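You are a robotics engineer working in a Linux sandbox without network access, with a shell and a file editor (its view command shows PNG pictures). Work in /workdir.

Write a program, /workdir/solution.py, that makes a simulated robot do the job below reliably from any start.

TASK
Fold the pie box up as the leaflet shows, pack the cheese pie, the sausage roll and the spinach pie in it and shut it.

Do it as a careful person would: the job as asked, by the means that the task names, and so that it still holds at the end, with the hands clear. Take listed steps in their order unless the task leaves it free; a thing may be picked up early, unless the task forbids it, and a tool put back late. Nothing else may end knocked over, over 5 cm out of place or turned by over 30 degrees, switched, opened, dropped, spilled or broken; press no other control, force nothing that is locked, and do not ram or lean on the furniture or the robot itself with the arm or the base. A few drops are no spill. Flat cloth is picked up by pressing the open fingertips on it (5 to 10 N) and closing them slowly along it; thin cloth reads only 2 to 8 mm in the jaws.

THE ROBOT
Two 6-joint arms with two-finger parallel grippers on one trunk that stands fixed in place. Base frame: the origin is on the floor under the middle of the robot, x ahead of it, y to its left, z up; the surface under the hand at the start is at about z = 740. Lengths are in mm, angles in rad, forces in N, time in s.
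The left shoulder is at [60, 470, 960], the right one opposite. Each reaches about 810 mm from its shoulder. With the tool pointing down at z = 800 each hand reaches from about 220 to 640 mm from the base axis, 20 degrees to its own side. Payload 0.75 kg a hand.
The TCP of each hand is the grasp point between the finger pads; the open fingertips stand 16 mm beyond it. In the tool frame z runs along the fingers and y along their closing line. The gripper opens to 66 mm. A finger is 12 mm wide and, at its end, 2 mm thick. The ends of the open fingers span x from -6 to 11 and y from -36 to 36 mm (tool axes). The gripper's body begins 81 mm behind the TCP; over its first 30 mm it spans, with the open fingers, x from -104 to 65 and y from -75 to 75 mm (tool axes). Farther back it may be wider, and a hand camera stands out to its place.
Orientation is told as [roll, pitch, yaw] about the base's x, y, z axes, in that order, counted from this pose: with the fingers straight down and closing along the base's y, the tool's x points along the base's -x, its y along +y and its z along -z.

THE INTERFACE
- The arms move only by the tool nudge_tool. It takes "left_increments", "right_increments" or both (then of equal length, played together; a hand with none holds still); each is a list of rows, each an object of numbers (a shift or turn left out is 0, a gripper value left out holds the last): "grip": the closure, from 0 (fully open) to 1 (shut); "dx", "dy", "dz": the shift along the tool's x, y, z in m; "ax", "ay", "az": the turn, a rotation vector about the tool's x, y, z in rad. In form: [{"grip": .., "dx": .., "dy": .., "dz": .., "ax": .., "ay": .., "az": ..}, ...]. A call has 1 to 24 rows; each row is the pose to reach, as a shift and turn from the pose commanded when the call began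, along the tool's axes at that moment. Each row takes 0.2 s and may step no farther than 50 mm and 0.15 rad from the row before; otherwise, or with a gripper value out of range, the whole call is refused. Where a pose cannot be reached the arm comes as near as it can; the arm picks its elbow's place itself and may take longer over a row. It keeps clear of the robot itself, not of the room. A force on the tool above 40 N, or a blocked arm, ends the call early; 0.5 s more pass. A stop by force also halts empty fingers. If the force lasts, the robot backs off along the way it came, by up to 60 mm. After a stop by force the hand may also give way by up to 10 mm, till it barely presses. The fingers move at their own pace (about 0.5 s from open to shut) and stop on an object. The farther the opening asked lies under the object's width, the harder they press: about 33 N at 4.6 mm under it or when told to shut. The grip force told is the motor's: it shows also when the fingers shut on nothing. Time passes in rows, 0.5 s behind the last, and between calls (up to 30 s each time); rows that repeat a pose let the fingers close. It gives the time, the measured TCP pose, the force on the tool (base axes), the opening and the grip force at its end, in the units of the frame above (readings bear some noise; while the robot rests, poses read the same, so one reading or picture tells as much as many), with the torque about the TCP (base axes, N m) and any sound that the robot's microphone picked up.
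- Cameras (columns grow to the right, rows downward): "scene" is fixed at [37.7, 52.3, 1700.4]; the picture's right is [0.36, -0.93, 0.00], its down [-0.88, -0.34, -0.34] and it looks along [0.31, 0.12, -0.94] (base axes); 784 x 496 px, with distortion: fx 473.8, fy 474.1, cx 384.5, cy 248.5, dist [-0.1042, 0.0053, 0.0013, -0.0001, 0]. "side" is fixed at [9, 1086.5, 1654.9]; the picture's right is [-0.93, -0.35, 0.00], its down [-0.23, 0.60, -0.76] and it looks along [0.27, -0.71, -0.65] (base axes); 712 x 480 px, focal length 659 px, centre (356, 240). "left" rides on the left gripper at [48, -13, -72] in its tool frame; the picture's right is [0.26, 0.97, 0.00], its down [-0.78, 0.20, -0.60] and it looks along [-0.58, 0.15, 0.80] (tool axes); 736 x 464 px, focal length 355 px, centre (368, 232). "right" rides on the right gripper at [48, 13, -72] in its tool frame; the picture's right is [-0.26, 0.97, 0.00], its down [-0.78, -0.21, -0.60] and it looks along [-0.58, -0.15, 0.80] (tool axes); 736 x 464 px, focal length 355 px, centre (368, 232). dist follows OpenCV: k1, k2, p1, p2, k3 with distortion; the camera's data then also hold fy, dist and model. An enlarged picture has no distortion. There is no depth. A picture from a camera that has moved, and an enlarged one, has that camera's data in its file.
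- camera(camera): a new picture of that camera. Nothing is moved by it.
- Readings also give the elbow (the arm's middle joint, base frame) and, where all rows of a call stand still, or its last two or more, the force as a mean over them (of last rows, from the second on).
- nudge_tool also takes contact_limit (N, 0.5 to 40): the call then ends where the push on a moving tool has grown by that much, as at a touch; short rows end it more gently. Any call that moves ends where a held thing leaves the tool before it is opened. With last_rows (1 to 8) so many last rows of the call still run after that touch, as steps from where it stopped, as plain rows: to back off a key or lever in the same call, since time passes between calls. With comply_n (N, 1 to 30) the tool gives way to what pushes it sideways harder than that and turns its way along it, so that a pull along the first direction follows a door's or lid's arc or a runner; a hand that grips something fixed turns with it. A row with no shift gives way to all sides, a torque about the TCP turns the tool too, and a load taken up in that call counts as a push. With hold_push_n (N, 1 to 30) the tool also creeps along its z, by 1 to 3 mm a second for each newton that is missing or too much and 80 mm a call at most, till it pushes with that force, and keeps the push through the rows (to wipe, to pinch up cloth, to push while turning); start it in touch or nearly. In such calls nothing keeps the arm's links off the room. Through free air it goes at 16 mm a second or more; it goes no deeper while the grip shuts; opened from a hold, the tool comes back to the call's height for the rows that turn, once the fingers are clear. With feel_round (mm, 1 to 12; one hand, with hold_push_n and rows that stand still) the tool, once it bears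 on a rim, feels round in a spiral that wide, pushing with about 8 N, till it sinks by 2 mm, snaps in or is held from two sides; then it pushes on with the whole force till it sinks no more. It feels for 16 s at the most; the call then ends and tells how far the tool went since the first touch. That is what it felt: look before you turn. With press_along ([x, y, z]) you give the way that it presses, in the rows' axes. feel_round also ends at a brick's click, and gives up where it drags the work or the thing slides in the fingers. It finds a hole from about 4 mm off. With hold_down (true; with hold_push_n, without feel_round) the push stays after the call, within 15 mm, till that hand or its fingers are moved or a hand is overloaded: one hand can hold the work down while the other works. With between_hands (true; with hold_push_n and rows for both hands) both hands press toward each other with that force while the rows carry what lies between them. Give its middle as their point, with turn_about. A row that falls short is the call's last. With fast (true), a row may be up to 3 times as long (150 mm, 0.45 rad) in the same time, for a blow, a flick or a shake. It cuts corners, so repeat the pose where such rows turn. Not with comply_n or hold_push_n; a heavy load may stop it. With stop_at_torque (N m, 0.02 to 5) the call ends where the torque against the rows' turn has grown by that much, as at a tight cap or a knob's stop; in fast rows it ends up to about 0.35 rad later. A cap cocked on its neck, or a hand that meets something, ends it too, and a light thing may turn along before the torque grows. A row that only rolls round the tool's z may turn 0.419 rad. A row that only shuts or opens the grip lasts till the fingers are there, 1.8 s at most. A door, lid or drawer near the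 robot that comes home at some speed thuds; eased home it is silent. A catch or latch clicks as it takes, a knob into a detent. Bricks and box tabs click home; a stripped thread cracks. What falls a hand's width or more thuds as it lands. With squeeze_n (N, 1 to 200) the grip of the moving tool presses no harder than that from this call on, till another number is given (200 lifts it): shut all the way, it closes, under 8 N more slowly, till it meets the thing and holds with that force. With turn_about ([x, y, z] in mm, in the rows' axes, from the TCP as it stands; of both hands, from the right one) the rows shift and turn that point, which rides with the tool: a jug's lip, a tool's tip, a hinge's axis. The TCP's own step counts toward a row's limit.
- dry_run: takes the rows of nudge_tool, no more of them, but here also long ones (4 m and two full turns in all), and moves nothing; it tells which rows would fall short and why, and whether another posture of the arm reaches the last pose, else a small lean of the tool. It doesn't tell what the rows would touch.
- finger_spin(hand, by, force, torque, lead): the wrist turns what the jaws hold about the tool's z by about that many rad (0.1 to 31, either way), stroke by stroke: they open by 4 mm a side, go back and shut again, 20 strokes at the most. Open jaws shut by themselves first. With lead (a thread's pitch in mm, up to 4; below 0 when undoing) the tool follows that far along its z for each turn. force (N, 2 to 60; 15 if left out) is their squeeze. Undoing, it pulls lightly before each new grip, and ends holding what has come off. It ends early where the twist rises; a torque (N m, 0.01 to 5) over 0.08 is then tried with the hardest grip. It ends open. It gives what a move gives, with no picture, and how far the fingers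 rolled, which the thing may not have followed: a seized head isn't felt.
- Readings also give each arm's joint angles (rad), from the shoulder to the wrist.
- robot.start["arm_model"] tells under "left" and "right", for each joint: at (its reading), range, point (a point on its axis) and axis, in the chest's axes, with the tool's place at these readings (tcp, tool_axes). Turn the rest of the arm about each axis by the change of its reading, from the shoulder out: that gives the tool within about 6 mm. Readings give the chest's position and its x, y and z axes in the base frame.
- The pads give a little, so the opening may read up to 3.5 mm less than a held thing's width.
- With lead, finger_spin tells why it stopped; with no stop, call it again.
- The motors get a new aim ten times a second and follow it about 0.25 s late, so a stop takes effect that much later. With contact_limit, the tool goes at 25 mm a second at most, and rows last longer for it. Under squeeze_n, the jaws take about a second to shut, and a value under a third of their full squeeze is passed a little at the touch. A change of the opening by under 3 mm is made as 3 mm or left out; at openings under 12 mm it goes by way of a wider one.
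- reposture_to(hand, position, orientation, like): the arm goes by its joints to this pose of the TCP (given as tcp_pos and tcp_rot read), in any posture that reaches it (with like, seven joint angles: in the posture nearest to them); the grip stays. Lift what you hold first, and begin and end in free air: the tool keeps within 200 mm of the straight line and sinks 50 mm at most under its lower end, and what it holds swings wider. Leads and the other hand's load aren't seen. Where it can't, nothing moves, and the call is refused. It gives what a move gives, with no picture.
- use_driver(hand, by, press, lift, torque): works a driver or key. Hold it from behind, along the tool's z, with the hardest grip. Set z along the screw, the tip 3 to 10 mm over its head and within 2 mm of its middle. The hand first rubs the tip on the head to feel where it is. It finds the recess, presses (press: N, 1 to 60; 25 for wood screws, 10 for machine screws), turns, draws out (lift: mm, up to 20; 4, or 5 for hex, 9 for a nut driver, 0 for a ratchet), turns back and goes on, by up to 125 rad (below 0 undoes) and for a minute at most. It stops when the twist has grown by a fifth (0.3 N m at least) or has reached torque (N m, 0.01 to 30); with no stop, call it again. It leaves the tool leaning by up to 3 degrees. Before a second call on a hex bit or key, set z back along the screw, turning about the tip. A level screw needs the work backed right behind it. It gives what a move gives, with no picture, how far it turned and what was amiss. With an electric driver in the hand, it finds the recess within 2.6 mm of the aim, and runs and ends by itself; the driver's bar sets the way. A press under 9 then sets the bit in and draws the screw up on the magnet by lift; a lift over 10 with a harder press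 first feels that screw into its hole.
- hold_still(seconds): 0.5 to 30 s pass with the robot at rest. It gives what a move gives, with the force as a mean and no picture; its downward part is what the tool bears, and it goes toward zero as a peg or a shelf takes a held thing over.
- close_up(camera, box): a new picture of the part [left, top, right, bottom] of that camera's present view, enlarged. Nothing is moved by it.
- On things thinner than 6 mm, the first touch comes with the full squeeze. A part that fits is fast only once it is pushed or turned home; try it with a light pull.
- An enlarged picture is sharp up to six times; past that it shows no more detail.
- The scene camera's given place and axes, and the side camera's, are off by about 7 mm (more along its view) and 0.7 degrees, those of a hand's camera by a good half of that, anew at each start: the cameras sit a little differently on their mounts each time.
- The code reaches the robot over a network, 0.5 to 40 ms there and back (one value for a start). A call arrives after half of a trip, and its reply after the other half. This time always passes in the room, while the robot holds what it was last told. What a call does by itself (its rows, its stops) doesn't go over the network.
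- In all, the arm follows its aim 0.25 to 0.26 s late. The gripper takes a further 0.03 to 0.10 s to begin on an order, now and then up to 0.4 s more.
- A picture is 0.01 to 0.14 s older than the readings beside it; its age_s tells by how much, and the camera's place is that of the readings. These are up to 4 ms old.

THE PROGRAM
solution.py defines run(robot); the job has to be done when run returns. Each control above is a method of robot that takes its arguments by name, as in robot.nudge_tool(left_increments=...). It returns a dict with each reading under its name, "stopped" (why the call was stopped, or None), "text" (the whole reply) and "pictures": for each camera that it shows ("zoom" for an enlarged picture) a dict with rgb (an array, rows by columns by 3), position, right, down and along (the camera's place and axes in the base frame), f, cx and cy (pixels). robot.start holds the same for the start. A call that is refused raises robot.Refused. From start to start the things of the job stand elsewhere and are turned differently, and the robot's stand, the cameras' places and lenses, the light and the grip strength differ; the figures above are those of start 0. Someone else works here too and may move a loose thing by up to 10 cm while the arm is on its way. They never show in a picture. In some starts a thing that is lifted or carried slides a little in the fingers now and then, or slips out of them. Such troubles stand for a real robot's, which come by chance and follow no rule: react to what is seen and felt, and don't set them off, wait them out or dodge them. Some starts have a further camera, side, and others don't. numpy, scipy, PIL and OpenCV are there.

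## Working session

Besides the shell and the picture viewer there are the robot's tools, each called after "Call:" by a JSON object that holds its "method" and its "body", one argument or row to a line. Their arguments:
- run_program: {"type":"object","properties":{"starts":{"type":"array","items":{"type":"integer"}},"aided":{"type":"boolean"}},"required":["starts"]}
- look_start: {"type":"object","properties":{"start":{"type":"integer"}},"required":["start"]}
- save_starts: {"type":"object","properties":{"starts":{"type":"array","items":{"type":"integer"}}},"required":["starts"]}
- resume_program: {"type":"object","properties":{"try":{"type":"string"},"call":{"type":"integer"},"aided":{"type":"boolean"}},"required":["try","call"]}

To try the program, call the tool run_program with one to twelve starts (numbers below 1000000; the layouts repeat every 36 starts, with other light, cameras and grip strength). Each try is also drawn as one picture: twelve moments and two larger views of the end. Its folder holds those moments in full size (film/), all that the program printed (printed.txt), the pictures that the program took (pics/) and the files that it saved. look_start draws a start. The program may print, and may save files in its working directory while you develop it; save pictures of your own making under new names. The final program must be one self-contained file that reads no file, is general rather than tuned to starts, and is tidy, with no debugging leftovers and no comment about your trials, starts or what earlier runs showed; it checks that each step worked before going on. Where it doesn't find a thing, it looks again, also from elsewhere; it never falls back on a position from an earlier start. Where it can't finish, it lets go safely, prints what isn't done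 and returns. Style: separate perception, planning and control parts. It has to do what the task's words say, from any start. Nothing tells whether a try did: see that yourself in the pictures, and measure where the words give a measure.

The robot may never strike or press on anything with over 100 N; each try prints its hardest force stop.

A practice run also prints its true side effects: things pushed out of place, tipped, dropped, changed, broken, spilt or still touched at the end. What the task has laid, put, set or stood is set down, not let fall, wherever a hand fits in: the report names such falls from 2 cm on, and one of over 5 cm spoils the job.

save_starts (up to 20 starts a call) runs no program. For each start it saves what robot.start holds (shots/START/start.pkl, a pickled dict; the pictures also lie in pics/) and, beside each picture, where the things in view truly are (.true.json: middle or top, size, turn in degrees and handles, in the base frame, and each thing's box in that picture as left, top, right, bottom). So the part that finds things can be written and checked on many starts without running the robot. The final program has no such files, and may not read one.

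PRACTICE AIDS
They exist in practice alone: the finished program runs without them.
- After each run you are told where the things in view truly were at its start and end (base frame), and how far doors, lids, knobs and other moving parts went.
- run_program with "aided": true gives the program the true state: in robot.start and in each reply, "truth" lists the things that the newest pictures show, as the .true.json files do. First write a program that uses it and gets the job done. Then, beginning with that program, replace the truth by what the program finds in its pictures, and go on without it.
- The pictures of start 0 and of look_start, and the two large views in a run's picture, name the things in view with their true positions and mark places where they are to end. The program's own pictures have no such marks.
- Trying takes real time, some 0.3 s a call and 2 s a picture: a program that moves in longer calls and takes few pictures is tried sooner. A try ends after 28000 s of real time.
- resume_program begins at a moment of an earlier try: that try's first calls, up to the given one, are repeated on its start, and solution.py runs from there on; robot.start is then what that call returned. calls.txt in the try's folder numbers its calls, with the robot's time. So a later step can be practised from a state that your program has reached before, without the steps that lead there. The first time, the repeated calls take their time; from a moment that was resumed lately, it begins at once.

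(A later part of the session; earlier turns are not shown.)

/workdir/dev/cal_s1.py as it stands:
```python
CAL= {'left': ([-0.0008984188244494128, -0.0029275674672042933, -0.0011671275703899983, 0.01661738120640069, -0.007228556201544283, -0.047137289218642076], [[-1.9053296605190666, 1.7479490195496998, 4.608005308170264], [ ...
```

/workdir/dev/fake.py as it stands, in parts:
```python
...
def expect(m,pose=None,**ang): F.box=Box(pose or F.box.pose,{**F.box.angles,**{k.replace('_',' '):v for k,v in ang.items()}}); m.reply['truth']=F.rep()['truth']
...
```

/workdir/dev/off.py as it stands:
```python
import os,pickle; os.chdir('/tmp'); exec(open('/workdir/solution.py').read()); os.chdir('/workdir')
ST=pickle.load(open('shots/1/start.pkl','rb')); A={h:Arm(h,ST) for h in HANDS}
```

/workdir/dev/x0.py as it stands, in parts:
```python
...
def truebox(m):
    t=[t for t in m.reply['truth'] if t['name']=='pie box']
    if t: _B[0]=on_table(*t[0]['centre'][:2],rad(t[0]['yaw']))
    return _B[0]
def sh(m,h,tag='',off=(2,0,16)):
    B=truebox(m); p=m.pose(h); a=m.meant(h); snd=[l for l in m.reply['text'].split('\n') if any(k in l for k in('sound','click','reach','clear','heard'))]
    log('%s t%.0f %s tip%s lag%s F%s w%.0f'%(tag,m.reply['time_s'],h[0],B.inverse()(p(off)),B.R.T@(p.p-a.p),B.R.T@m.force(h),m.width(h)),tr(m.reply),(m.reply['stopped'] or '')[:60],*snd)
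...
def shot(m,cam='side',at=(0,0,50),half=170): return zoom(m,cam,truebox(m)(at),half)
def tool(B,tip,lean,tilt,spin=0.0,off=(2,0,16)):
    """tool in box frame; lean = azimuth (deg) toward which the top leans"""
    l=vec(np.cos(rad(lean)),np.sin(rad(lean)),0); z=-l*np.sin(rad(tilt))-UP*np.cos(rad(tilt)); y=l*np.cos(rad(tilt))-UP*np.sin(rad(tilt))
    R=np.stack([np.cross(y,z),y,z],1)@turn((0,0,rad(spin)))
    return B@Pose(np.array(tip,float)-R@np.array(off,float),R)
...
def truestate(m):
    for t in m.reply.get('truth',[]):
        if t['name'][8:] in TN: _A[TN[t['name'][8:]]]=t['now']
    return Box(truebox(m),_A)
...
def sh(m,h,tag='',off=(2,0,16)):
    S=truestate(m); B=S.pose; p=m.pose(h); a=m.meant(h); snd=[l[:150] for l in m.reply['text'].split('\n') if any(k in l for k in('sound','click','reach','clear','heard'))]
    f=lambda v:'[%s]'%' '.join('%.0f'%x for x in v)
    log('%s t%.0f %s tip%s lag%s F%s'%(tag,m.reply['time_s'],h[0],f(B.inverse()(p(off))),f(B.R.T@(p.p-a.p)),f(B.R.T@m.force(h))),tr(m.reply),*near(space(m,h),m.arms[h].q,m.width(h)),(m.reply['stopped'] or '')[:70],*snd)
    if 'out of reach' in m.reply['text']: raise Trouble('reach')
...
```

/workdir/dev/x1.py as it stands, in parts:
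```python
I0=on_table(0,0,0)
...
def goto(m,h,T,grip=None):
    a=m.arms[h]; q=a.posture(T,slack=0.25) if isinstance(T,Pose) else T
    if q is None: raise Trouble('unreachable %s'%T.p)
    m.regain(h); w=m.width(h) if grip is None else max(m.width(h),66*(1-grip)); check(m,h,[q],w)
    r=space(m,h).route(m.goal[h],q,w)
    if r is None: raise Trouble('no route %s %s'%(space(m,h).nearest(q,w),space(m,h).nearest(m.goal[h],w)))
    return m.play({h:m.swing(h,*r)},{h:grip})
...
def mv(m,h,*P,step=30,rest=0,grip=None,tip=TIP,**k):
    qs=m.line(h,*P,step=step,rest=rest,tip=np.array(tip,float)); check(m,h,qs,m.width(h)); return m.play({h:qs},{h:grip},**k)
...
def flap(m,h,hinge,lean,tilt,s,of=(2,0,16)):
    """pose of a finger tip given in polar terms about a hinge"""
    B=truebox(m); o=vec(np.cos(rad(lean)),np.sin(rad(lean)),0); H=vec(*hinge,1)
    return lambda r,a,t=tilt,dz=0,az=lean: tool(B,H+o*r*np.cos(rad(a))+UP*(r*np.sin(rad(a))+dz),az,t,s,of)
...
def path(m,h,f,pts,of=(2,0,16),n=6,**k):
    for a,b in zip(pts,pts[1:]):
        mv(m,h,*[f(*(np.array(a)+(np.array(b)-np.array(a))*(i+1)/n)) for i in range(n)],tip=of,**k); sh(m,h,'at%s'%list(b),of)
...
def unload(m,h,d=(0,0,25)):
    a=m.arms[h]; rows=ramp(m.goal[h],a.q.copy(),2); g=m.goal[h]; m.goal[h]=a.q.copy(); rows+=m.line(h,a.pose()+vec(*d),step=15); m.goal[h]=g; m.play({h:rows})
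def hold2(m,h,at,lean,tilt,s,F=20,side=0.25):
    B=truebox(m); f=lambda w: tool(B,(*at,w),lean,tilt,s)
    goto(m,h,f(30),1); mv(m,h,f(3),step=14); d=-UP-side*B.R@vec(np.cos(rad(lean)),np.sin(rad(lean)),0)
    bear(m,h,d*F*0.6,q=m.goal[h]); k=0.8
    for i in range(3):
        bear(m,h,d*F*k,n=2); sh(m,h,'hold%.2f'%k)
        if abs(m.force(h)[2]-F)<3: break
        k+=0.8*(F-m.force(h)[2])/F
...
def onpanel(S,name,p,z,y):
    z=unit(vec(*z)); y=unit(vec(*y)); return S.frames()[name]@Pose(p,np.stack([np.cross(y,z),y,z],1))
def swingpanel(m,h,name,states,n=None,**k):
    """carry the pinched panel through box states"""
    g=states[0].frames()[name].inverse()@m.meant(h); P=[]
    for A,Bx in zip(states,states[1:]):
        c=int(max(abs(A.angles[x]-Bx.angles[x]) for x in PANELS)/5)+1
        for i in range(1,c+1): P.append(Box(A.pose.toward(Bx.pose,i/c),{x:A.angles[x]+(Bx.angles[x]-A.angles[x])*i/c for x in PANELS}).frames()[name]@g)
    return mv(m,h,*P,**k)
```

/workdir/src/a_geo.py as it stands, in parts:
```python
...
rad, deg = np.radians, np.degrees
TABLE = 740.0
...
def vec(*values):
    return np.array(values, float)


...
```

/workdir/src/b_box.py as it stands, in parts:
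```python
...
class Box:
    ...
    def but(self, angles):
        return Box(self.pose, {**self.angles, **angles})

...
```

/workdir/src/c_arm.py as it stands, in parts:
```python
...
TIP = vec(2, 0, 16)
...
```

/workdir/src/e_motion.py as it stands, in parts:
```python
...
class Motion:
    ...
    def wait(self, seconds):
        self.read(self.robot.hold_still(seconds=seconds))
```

Call:
{"method": "resume_program", "body": {
  "try": "runs/036_start1",
  "call": 75,
  "aided": true
}}

```text
start 1: the program ran to its end; ended at 194 s after 29 calls; force stops 0; side effects: pie box flap is still touched; pie box left inner is still touched; picture: runs/037_start1/film.png
truly, at the start (base frame, mm): pie box middle [371.0, 172.0, 741.0], turned -96.0 degrees; cheese pie middle [526.0, -306.0, 754.0], turned 54.0 degrees; pie box inside top [375.0, 171.0, 742.0], turned -96.0 degrees; sausage roll middle [455.0, -255.0, 755.0], turned 54.0 degrees; spinach pie middle [383.0, -203.0, 754.0], turned 54.0 degrees; pastry tray middle [455.0, -255.0, 744.0], turned 54.0 degrees; pie box front wall middle [281.0, 181.0, 741.0], turned to 0.0 degrees (shut 90.0, open 0.0); pie box right front ear middle [271.0, 67.0, 741.0], turned to -0.0 degrees (shut 90.0, open 0.0); pie box right outer wall middle [359.0, 49.0, 741.0], turned to -0.0 degrees (shut 90.0, open 0.0); pie box right wall top middle [356.0, 15.0, 741.0], turned to 0.0 degrees (shut 90.0, open 0.0); pie box back wall middle [461.0, 163.0, 741.0], turned to -0.0 degrees (shut 90.0, open 0.0); pie box right back ear middle [448.0, 49.0, 741.0], turned to 0.0 degrees (shut 90.0, open 0.0); pie box right inner wall middle [352.0, -18.0, 741.0], turned to 0.0 degrees (shut 90.0, open 0.0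); pie box left front ear middle [294.0, 294.0, 741.0], turned to -0.0 degrees (shut 90.0, open 0.0); pie box left outer wall middle [383.0, 294.0, 741.0], turned to -0.0 degrees (shut 90.0, open 0.0); pie box left back ear middle [471.0, 277.0, 741.0], turned to 0.0 degrees (shut 90.0, open 0.0)
truly, at the end (base frame, mm): pie box middle [348.0, 62.0, 757.0], turned -16.0 degrees; cheese pie middle [526.0, -306.0, 754.0], turned 54.0 degrees; pie box inside top [349.0, 66.0, 757.0], turned -16.0 degrees; sausage roll middle [455.0, -255.0, 755.0], turned 54.0 degrees; spinach pie middle [383.0, -203.0, 754.0], turned 54.0 degrees; pie box tuck flap middle [420.0, 307.0, 779.0], turned to 32.2 degrees (shut 90.0, open 0.0); pie box front wall middle [324.0, -21.0, 781.0], turned to 0.0 degrees (shut 90.0, open 0.0); pie box lid middle [398.0, 232.0, 751.0], turned to 9.6 degrees (shut 90.0, open 0.0); pie box right front ear middle [434.0, -52.0, 781.0], turned to 0.1 degrees (shut 90.0, open 0.0); pie box right lid wing middle [501.0, 204.0, 751.0], turned to 0.0 degrees (shut 90.0, open 0.0); pie box left lid wing middle [296.0, 263.0, 751.0], turned to 0.1 degrees (shut 90.0, open 0.0); pie box left front ear middle [214.0, 12.0, 781.0], turned to 0.1 degrees (shut 90.0, open 0.0); pie box back wall middle [373.0, 147.0, 741.0], turned to 15.6 degrees (shut 90.0, open 0.0); pastry tray middle [455.0, -255.0, 744.0], turned 54.0 degrees; pie box right outer wall middle [466.0, 28.0, 757.0], turned to 0.3 degrees (shut 90.0, open 0.0); pie box right wall top middle [499.0, 18.0, 757.0], turned to 0.0 degrees (shut 90.0, open 0.0)
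truly, parts that move: pie box front wall turns from 90 (shut) to 0 (open) degrees: 0 at the start, 0 to 6 on the way, 0 at the end; pie box right front ear turns from 90 (shut) to 0 (open) degrees: -0 at the start, -0 to 0.1 on the way, 0.1 at the end; pie box right outer wall turns from 90 (shut) to 0 (open) degrees: -0 at the start, -0 to 0.3 on the way, 0.3 at the end; pie box right wall top turns from 90 (shut) to 0 (open) degrees: 0 at the start, 0 to 0 on the way, 0 at the end; pie box back wall turns from 90 (shut) to 0 (open) degrees: -0 at the start, -0.1 to 112.3 on the way, 15.6 at the end; pie box right back ear turns from 90 (shut) to 0 (open) degrees: 0 at the start, 0 to 0.1 on the way, 0 at the end; pie box right inner wall turns from 90 (shut) to 0 (open) degrees: 0 at the start, 0 to 0 on the way, 0 at the end; pie box left front ear turns from 90 (shut) to 0 (open) degrees: -0 at the start, -0 to 0.1 on the way, 0.1 at the end
```

```bash
cd /workdir; W=190 ./lg 60 2 520 -2:
```

```text
runs/037_start1
hold0.80 t155 r tip[-18 -105 5] lag[5 7 14] F[-3 -8 12] box(379,180,-13) BW=43 LT=0 TK=17 
 t158 l tip[12 286 25] lag[1 -0 0] F[-3 -2 1] box(379,180,-13) BW=43 LT=0 TK=17 
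at[100, 15, 46] t161 l tip[2 156 25] lag[1 2 -2] F[4 3 -2] box(379,181,-13) BW=51 LID=0 TK=17 lid/rail:2 tuck/rail:0 
at[55, 40, 46] t162 l tip[3 108 47] lag[7 8 10] F[2 3 6] box(381,180,-14) BW=50 LID=28 TK=17 back/-finger:5 lid/rail:1 tuck/rail:0 
at[50, 75, 46] t163 l tip[-3 74 46] lag[-0 3 -3] F[3 1 -2] box(381,180,-14) BW=72 LID=12 TK=17 back/-finger:0 lid/rail:0 tuck/-knuckle:0 
at[48, 108, 46] t165 l tip[-0 48 45] lag[2 5 -1] F[-1 2 2] box(381,180,-14) TILT2 BW=104 FW=1 LID=12 back/-finger:0 tuck/-finger:0 
 t168 r tip[42 -228 55] lag[-2 1 -5] F[2 3 -2] box(364,124,-17) BW=63 LID=11 TK=17 
at[46, 130, 35] t169 l tip[-5 125 32] lag[1 1 -4] F[-0 2 -4] box(357,87,-16) BW=61 LID=11 TK=17 lid/rail:0 tuck/-finger:0 
at[45, 150, 25] t170 l tip[-2 148 22] lag[1 1 -1] F[-4 1 1] box(349,56,-15) BW=59 LID=11 TK=17 lid/rail:0 tuck/rail:0 
 t181 l tip[-3 149 24] lag[4 -0 0] F[-2 1 -0] box(349,54,-16) BW=59 LID=11 TK=17 lid/rail:0 tuck/rail:0 
at[48, 110, 46] t182 l tip[-6 174 45] lag[1 2 -1] F[0 -1 2] box(348,53,-16) BW=48 LID=11 TK=17 
at[52, 70, 46] t184 l tip[-10 208 48] lag[-1 1 -2] F[1 0 -1] box(348,53,-16) BW=48 LID=11 TK=17 
at[110, 35, 46] t185 l tip[-13 281 65] lag[0 2 1] F[-3 -1 2] box(348,53,-16) BW=48 LID=11 TK=17 
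pinch t191 l tip[-2 158 181] lag[-0 -1 -2] F[0 1 2] box(350,61,-16) BW=47 LID=12 TK=29 tuck/+finger:0 
tip t192 l tip[-2 229 112] lag[-0 0 1] F[1 -1 2] box(351,64,-16) TILT16 BW=34 LID=12 TK=30 
tip t194 l tip[1 258 44] lag[1 -0 1] F[-4 -1 3] box(348,62,-16) TILT16 BW=15 LID=9 TK=32 
TROUBLE would hit (-16.552490234375, 'rail', 'table') at [426.5 326.7 749. ]
```

```bash
cd /workdir; cat > dev/e9.py <<'E'
def go(m):
    B=truebox(m); unload(m,'right',(0,0,50)); hold2(m,'right',(-20,-112),-90,42,0,F=12); B=truebox(m)
    goto(m,'left',tool(B,(0,270,42),90,60,0),1); sh(m,'left')
    f=flap(m,'left',(0,58.5),90,46,0)
    path(m,'left',f,[(215,11,60),(100,24,62),(58,42,64),(52,70,62),(48,108,50),(46,130,35),(45,150,25)],n=4)
    m.wait(10); sh(m,'left'); sh(m,'right'); shot(m,at=(0,0,50),half=200)
    path(m,'left',f,[(45,150,25),(48,110,46),(52,70,58),(110,30,58)],n=4); expect(m,back=88,tuck=17)
    unload(m,'right',(0,-30,50))
    S=truestate(m); G=onpanel(S,'tuck',(0,290,1),(0,-1,0),(0,0,-1)); G=tool(I0,G(TIP)-vec(0,0,TABLE),90+deg(S.yaw),0,0)
    goto(m,'left',G+vec(0,0,45),0); mv(m,'left',G); mv(m,'left',G,grip=1); sh(m,'left','pinch')
    for a,b in((88,60),(60,40)):
        swingpanel(m,'left','tuck',[S.but(dict(back=a)),S.but(dict(back=b))]); sh(m,'left','tip')
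    shot(m,at=(0,0,50),half=200)
E
./mk dev/cal_s1.py dev/x1.py dev/e9.py; N=3 python3 dev/fake.py 387 185 -14 back=45 tuck=17
```

```text
pinch t45 l tip[-4 54 210] lag[-2 -1 -5] F[0 0 0] box(387,185,-14) BW=88 TK=17 tuck/-finger:-2 
tip t47 l tip[-5 157 187] lag[-3 1 -5] F[0 0 0] box(387,185,-14) BW=88 TK=17 
tip t48 l tip[-0 217 147] lag[2 2 -0] F[0 0 0] box(387,185,-14) BW=88 TK=17 
```

Call:
{"method": "resume_program", "body": {
  "try": "runs/036_start1",
  "call": 75,
  "aided": true
}}

```text
start 1: the program ran to its end; ended at 195 s after 29 calls; force stops 0; side effects: pie box flap is still touched; picture: runs/038_start1/film.png
truly, at the start (base frame, mm): pie box middle [371.0, 172.0, 741.0], turned -96.0 degrees; cheese pie middle [526.0, -306.0, 754.0], turned 54.0 degrees; pie box inside top [375.0, 171.0, 742.0], turned -96.0 degrees; sausage roll middle [455.0, -255.0, 755.0], turned 54.0 degrees; spinach pie middle [383.0, -203.0, 754.0], turned 54.0 degrees; pastry tray middle [455.0, -255.0, 744.0], turned 54.0 degrees; pie box front wall middle [281.0, 181.0, 741.0], turned to 0.0 degrees (shut 90.0, open 0.0); pie box right front ear middle [271.0, 67.0, 741.0], turned to -0.0 degrees (shut 90.0, open 0.0); pie box right outer wall middle [359.0, 49.0, 741.0], turned to -0.0 degrees (shut 90.0, open 0.0); pie box right wall top middle [356.0, 15.0, 741.0], turned to 0.0 degrees (shut 90.0, open 0.0); pie box back wall middle [461.0, 163.0, 741.0], turned to -0.0 degrees (shut 90.0, open 0.0); pie box right back ear middle [448.0, 49.0, 741.0], turned to 0.0 degrees (shut 90.0, open 0.0); pie box right inner wall middle [352.0, -18.0, 741.0], turned to 0.0 degrees (shut 90.0, open 0.0); pie box left front ear middle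 [294.0, 294.0, 741.0], turned to -0.0 degrees (shut 90.0, open 0.0); pie box left outer wall middle [383.0, 294.0, 741.0], turned to -0.0 degrees (shut 90.0, open 0.0); pie box left back ear middle [471.0, 277.0, 741.0], turned to 0.0 degrees (shut 90.0, open 0.0)
truly, at the end (base frame, mm): pie box middle [378.0, 178.0, 758.0], turned -14.0 degrees; cheese pie middle [526.0, -306.0, 754.0], turned 54.0 degrees; pie box inside top [379.0, 182.0, 757.0], turned -14.0 degrees; sausage roll middle [455.0, -255.0, 755.0], turned 54.0 degrees; spinach pie middle [383.0, -203.0, 754.0], turned 54.0 degrees; pie box tuck flap middle [431.0, 386.0, 876.0], turned to 3.4 degrees (shut 90.0, open 0.0); pie box front wall middle [357.0, 94.0, 783.0], turned to -0.0 degrees (shut 90.0, open 0.0); pie box lid middle [415.0, 322.0, 820.0], turned to -2.6 degrees (shut 90.0, open 0.0); pie box left front ear middle [247.0, 123.0, 783.0], turned to 0.1 degrees (shut 90.0, open 0.0); pie box right front ear middle [469.0, 67.0, 782.0], turned to 0.1 degrees (shut 90.0, open 0.0); pie box left lid wing middle [311.0, 349.0, 822.0], turned to 0.1 degrees (shut 90.0, open 0.0); pie box right lid wing middle [518.0, 297.0, 821.0], turned to 0.0 degrees (shut 90.0, open 0.0); pie box left outer wall middle [259.0, 208.0, 758.0], turned to -0.8 degrees (shut 90.0, open 0.0); pie box back wall middle [398.0, 256.0, 763.0], turned to 57.9 degrees (shut 90.0, open 0.0); pie box left wall top middle [226.0, 216.0, 757.0], turned to -0.1 degrees (shut 90.0, open 0.0); pie box right outer wall middle [498.0, 148.0, 757.0], turned to 0.6 degrees (shut 90.0, open 0.0)
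truly, parts that move: pie box front wall turns from 90 (shut) to 0 (open) degrees: 0 at the start, 0 to 0.4 on the way, -0 at the end; pie box right front ear turns from 90 (shut) to 0 (open) degrees: -0 at the start, -0 to 0.1 on the way, 0.1 at the end; pie box right outer wall turns from 90 (shut) to 0 (open) degrees: -0 at the start, -0 to 0.6 on the way, 0.6 at the end; pie box right wall top turns from 90 (shut) to 0 (open) degrees: 0 at the start, 0 to 0 on the way, 0 at the end; pie box back wall turns from 90 (shut) to 0 (open) degrees: -0 at the start, -0 to 146.4 on the way, 57.9 at the end; pie box right back ear turns from 90 (shut) to 0 (open) degrees: 0 at the start, -12.2 to 0.1 on the way, -1 at the end; pie box right inner wall turns from 90 (shut) to 0 (open) degrees: 0 at the start, 0 to 0 on the way, 0 at the end; pie box left front ear turns from 90 (shut) to 0 (open) degrees: -0 at the start, -0 to 0.1 on the way, 0.1 at the end
```

```bash
cd /workdir; W=190 ./lg 60 2 520 -2:
```

```text
runs/038_start1
hold0.80 t156 r tip[-23 -111 5] lag[5 8 16] F[-1 -8 13] box(376,175,-13) BW=43 LT=0 TK=17 deck/housing:2 
 t160 l tip[1 270 42] lag[1 0 -0] F[-4 -2 2] box(376,175,-13) BW=43 LT=0 TK=17 
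at[100, 24, 62] t162 l tip[2 146 41] lag[1 -3 -1] F[3 1 -1] box(376,176,-13) BW=46 TK=17 tuck/rail:0 
at[58, 42, 64] t164 l tip[1 101 40] lag[0 1 1] F[1 0 1] box(376,176,-13) BW=57 LID=0 TK=17 lid/rail:0 tuck/-finger:0 
at[52, 70, 62] t165 l tip[0 78 46] lag[0 2 -4] F[3 1 -4] box(376,176,-13) BW=67 LID=0 TK=17 back/+finger:0 lid/rail:0 tuck/-knuckle:0 
at[48, 108, 50] t166 l tip[2 46 43] lag[1 3 -4] F[4 1 -3] box(376,176,-13) BW=107 back/-finger:0 tuck/-finger:0 
at[46, 130, 35] t168 l tip[1 32 33] lag[1 4 -3] F[-2 3 -1] box(376,176,-13) BW=131 TK=17 back/-finger:0 tuck/+finger:0 
at[45, 150, 25] t169 l tip[1 25 26] lag[1 6 2] F[-8 7 13] box(376,176,-13) BW=145 LBE=-5 LID=-7 RBE=-5 TK=14 back/-finger:0 tuck/-finger:0 
 t180 l tip[1 25 25] lag[3 6 1] F[-5 6 6] box(378,175,-14) BW=146 LBE=-12 LID=-8 RBE=-12 TK=13 back/-finger:0 tuck/-finger:0 
 t180 r tip[-22 -111 5] lag[6 9 15] F[-0 -7 12] box(378,175,-14) BW=146 LBE=-12 LID=-8 RBE=-12 TK=13 deck/housing:2 tuck/rail:-1 
at[48, 110, 46] t181 l tip[-1 43 45] lag[2 2 -1] F[1 1 2] box(378,175,-14) BW=110 LBE=-1 RBE=-1 back/-finger:0 tuck/+finger:0 
at[52, 70, 58] t182 l tip[-2 77 49] lag[1 1 -1] F[-4 -1 2] box(378,175,-14) BW=85 LBE=-1 RBE=-1 TK=15 tuck/+finger:0 
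at[110, 30, 58] t184 l tip[-3 156 54] lag[1 3 -2] F[-4 -2 2] box(378,175,-14) BW=85 LBE=-1 LT=0 RBE=-1 
pinch t191 l tip[-3 64 217] lag[-1 1 2] F[-0 -0 6] box(378,175,-14) BW=87 LT=0 TK=3 tuck/+finger:0 
tip t193 l tip[-3 165 188] lag[-0 3 0] F[1 0 1] box(379,176,-14) TILT7 BW=66 LID=-1 LT=0 TK=4 
tip t195 l tip[-1 219 143] lag[-0 1 2] F[-4 -3 1] box(378,178,-14) TILT16 BW=57 LID=-2 LO=0 RO=0 TK=3 
```

```bash
cd /workdir && ls . src dev runs && wc -l src/*.py dev/*.py
```

```text
.:
__pycache__
dev
lg
mk
parts.py
pics
rec.pkl
runs
shots
show.py
solution.py
src
start0
t.py

dev:
cal1.pkl
cal1.py
cal2.py
cal3.py
cal_s1.py
e1.py
e2.py
e3.py
e4.py
e5.py
e6.py
e7.py
e8.py
e9.py
fake.py
kin.py
lib0.py
mont.py
off.py
sil.py
stiff.py
stiff2.py
stiff3.py
vis.py
x0.py
x1.py

runs:
002_start1
003_start1
004_start1
005_start1
006_start1
007_start1
008_start1
009_start1
010_start1
011_start1
012_start1
013_start1
014_start1
015_start1
015_start10
016_start1
017_start1
018_start1
019_start1
020_start1
021_start1
022_start1
023_start1
024_start1
025_start1
026_start1
027_start1
028_start1
029_start1
030_start1
031_start1
032_start1
033_start1
034_start1
035_start1
036_start1
037_start1
038_start1

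src:
a_geo.py
b_box.py
c_arm.py
d_space.py
e_motion.py
  140 src/a_geo.py
   88 src/b_box.py
   92 src/c_arm.py
  116 src/d_space.py
  157 src/e_motion.py
   58 dev/cal1.py
   39 dev/cal2.py
   20 dev/cal3.py
    1 dev/cal_s1.py
   15 dev/e1.py
   10 dev/e2.py
   44 dev/e3.py
    9 dev/e4.py
   13 dev/e5.py
   18 dev/e6.py
    8 dev/e7.py
   13 dev/e8.py
   13 dev/e9.py
   47 dev/fake.py
   21 dev/kin.py
   83 dev/lib0.py
   16 dev/mont.py
    2 dev/off.py
   11 dev/sil.py
   26 dev/stiff.py
   23 dev/stiff2.py
   13 dev/stiff3.py
   28 dev/vis.py
  137 dev/x0.py
  102 dev/x1.py
 1363 total
```

```bash
cd /workdir && cat src/a_geo.py src/b_box.py
```

```text
from copy import copy
from functools import lru_cache

import cv2
import numpy as np
from scipy.ndimage import map_coordinates
from scipy.optimize import least_squares
from scipy.sparse.csgraph import dijkstra
from scipy.spatial.transform import Rotation

rad, deg = np.radians, np.degrees

TABLE = 740.0
UP = np.array([0.0, 0.0, 1.0])
HANDS = ("left", "right")
FINGERS_DOWN = np.diag([-1.0, 1.0, -1.0])


def vec(*values):
    return np.array(values, float)


def norm(v):
    return float(np.linalg.norm(v))


def unit(v):
    return np.asarray(v, float) / norm(v)


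def cross_matrix(v):
    return np.array([[0.0, -v[2], v[1]], [v[2], 0.0, -v[0]], [-v[1], v[0], 0.0]])


def turn(v):
    """The rotation matrix of a rotation vector."""
    return cv2.Rodrigues(np.asarray(v, float))[0]


def turn_vector(R):
    return Rotation.from_matrix(R).as_rotvec()


def nearest_rotation(M):
    U, _, V = np.linalg.svd(M)
    return U @ V


def wrap(angle):
    return (angle + np.pi) % (2 * np.pi) - np.pi


class Pose:
    """A rigid frame: rotation R and place p."""

    def __init__(self, p=(0, 0, 0), R=None):
        self.p = np.array(p, float)
        self.R = np.eye(3) if R is None else R

    def __call__(self, points):
        return np.asarray(points, float) @ self.R.T + self.p

    def __matmul__(self, other):
        return Pose(self(other.p), self.R @ other.R)

    def __add__(self, shift):
        return Pose(self.p + shift, self.R)

    def inverse(self):
        return Pose(-self.R.T @ self.p, self.R.T)

    def toward(self, other, share):
        w = turn_vector(other.R @ self.R.T)
        return Pose(self.p + share * (other.p - self.p), turn(share * w) @ self.R)

    def gap(self, other):
        return norm(other.p - self.p), norm(turn_vector(other.R @ self.R.T))


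def small_pose(x):
    return Pose(x[:3], turn(x[3:]))


def on_table(x, y, yaw):
    return Pose((x, y, TABLE), turn((0, 0, yaw)))



class Solid:
    """A convex solid: its bounding planes (outward normals and offsets) and points along its edges."""

    PLANES = 12

    def __init__(self, normals, offsets, points):
        index = np.minimum(np.arange(self.PLANES), len(offsets) - 1)
        lengths = np.linalg.norm(np.array(normals, float), axis=1)
        self.normals, self.offsets = (np.array(normals) / lengths[:, None])[index], (offsets / lengths)[index]
        self.points = np.array(points, float)

    def placed(self, pose):
        solid = copy(self)
        solid.normals = self.normals @ pose.R.T
        solid.offsets, solid.points = self.offsets + solid.normals @ pose.p, pose(self.points)
        return solid


def frustum(lower, upper, spacing=20):
    """The solid between two level rectangles, each given as (x0, x1, y0, y1, z)."""
    slope = (np.array(upper[:4], float) - lower[:4]) / (upper[4] - lower[4])
    normals, offsets = [-UP, UP], [-lower[4], upper[4]]
    for i, (axis, sign) in enumerate(((0, -1), (0, 1), (1, -1), (1, 1))):
        normals.append(sign * (np.eye(3)[axis] - slope[i] * UP))
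        offsets.append(sign * (lower[i] - slope[i] * lower[4]))
    ends = [np.array([(x0, y0, z), (x1, y0, z), (x1, y1, z), (x0, y1, z)], float) for x0, x1, y0, y1, z in (lower, upper)]
    edges = [(a, b) for end in ends for a, b in zip(end, np.roll(end, 1, 0))] + list(zip(*ends))
    points = [np.linspace(a, b, 2 + int(norm(b - a) / spacing)) for a, b in edges]
    return Solid(normals, offsets, np.unique(np.vstack(points), axis=0))


def block(x0, x1, y0, y1, z0, z1, spacing=20):
    return frustum((x0, x1, y0, y1, z0), (x0, x1, y0, y1, z1), spacing)


class Solids:
    """Named solids, stacked so that all their distances from others are found at once."""

    def __init__(self, solids):
        self.names = list(solids)
        self.normals = np.vstack([s.normals for s in solids.values()]).astype(np.float32)
        self.offsets = np.concatenate([s.offsets for s in solids.values()]).astype(np.float32)
        self.points = np.vstack([s.points for s in solids.values()]).astype(np.float32)
        self.starts = np.cumsum([0] + [len(s.points) for s in solids.values()])[:-1]

    def reach(self, other):
        outside = (self.normals @ other.points.T - self.offsets[:, None]).reshape(len(self.names), Solid.PLANES, -1)
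        return np.minimum.reduceat(outside.max(1), other.starts, axis=1)

    def gaps(self, other):
        """The distance of each solid here from each solid there, on the low side; below zero where they overlap."""
        return np.minimum(self.reach(other), other.reach(self).T)


class Panel:
    """One panel of the blank: its outline on the flat blank and the crease by which it hangs on its parent.

    On the blank, u runs along the box's long side to its right and v toward the lid.
    """

    def __init__(self, parent, outward, hinge, outline):
        self.parent, self.hinge = parent, hinge
        self.outward = vec(*outward, 0)
        self.axis = np.cross(self.outward, UP)
        self.pivot = self.outward * hinge + UP
        corners = np.array(outline, float)
        if cv2.contourArea(corners.astype(np.float32), oriented=True) < 0:
            corners = corners[::-1]
        self.corners = np.c_[corners, np.ones(len(corners))]
        rim, normals = [], []
        for a, b in zip(self.corners, np.roll(self.corners, -1, 0)):
            count = max(1, round(norm(b - a) / 4))
            rim += [a + (b - a) * (i + 0.5) / count for i in range(count)]
            normals += [np.cross(unit(b - a), UP)] * count
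        self.rim, self.normals = np.array(rim), np.array(normals)
        hull = cv2.approxPolyDP(cv2.convexHull(corners.astype(np.float32)), 1.0, True)[:, 0].astype(float)
        sides = [np.cross(unit(np.r_[b - a, 0]), UP) for a, b in zip(hull, np.roll(hull, -1, 0))]
        self.solid = Solid([UP, -UP] + sides, [2, 0] + [n[:2] @ a for n, a in zip(sides, hull)], self.rim[::2])

    def folded(self, angle):
        R = turn(self.axis * angle)
        return Pose(self.pivot - R @ self.pivot, R)


def mirrored(half):
    return half + [(-u, v) for u, v in half[::-1]]


def blank_panels():
    ear = [(88.5, 60.2), (139, 60.3), (143, 64.8), (143, 105), (118, 119), (88.5, 121)]
    wing = [(83, 124.3), (91.7, 125.8), (101.3, 130), (111.7, 137.6), (120, 146.3), (128, 156.3), (138.1, 172),
            (138.1, 212.4), (83, 232)]
    notch = [(4, -112.3), (8.7, -116.2), (11, -122.7)]
    panels = {
        "floor": Panel(None, (0, 1), 0, mirrored([(90.7, -58.5), (90.7, 58.5)])),
        "front": Panel("floor", (0, -1), 58.5, mirrored(notch + [(88.5, -122.7), (88.5, -58.5)])),
        "back": Panel("floor", (0, 1), 58.5, mirrored([(88.5, 58.5), (88.5, 122.7)])),
        "lid": Panel("back", (0, 1), 122.7, mirrored([(83, 122.7), (83, 236.5)])),
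        "tuck": Panel("lid", (0, 1), 236.5, mirrored([(78.6, 236.5), (78.6, 273), (76.4, 282.5), (71, 289.2),
                                                     (65, 293.3), (56.5, 294.8)])),
    }
    for name, s in SIDES.items():
        def add(part, parent, hinge, outline):
            panels[name + " " + part] = Panel(parent, (s, 0), hinge, [(s * u, v) for u, v in outline])

        add("front ear", "front", 88.5, [(u, -v) for u, v in ear])
        add("back ear", "back", 88.5, ear)
        add("outer", "floor", 90.7, [(90.7, -59.4), (154.8, -59.4), (154.8, 59.4), (90.7, 59.4)])
        add("top", name + " outer", 154.8, [(154.8, -56.3), (159.6, -56.3), (159.6, 56.3), (154.8, 56.3)])
        tab = [(222.3, 53.3), (222.3, 43), (224, 41), (224, 21), (222.3, 19)]
        add("inner", name + " top", 159.6, [(159.6, 56.3)] + tab + [(u, -v) for u, v in tab[::-1]] + [(159.6, -56.3)])
        add("wing", "lid", 83, wing)
    return panels


SIDES = {"left": -1, "right": 1}
PANELS = blank_panels()


class Box:
    """The state of the box: where its floor lies and how far each crease is folded, in degrees."""

    def __init__(self, pose, angles=None):
        self.pose = pose
        self.angles = {**dict.fromkeys(PANELS, 0.0), **(angles or {})}

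    @property
    def yaw(self):
        return np.arctan2(self.pose.R[1, 0], self.pose.R[0, 0])

    def but(self, angles):
        return Box(self.pose, {**self.angles, **angles})

    def frames(self):
        """For each panel, the pose that takes points of the flat blank to where they are now."""
        frames = {None: self.pose}
        for name, panel in PANELS.items():
            frames[name] = frames[panel.parent] @ panel.folded(rad(self.angles[name]))
        del frames[None]
        return frames
```

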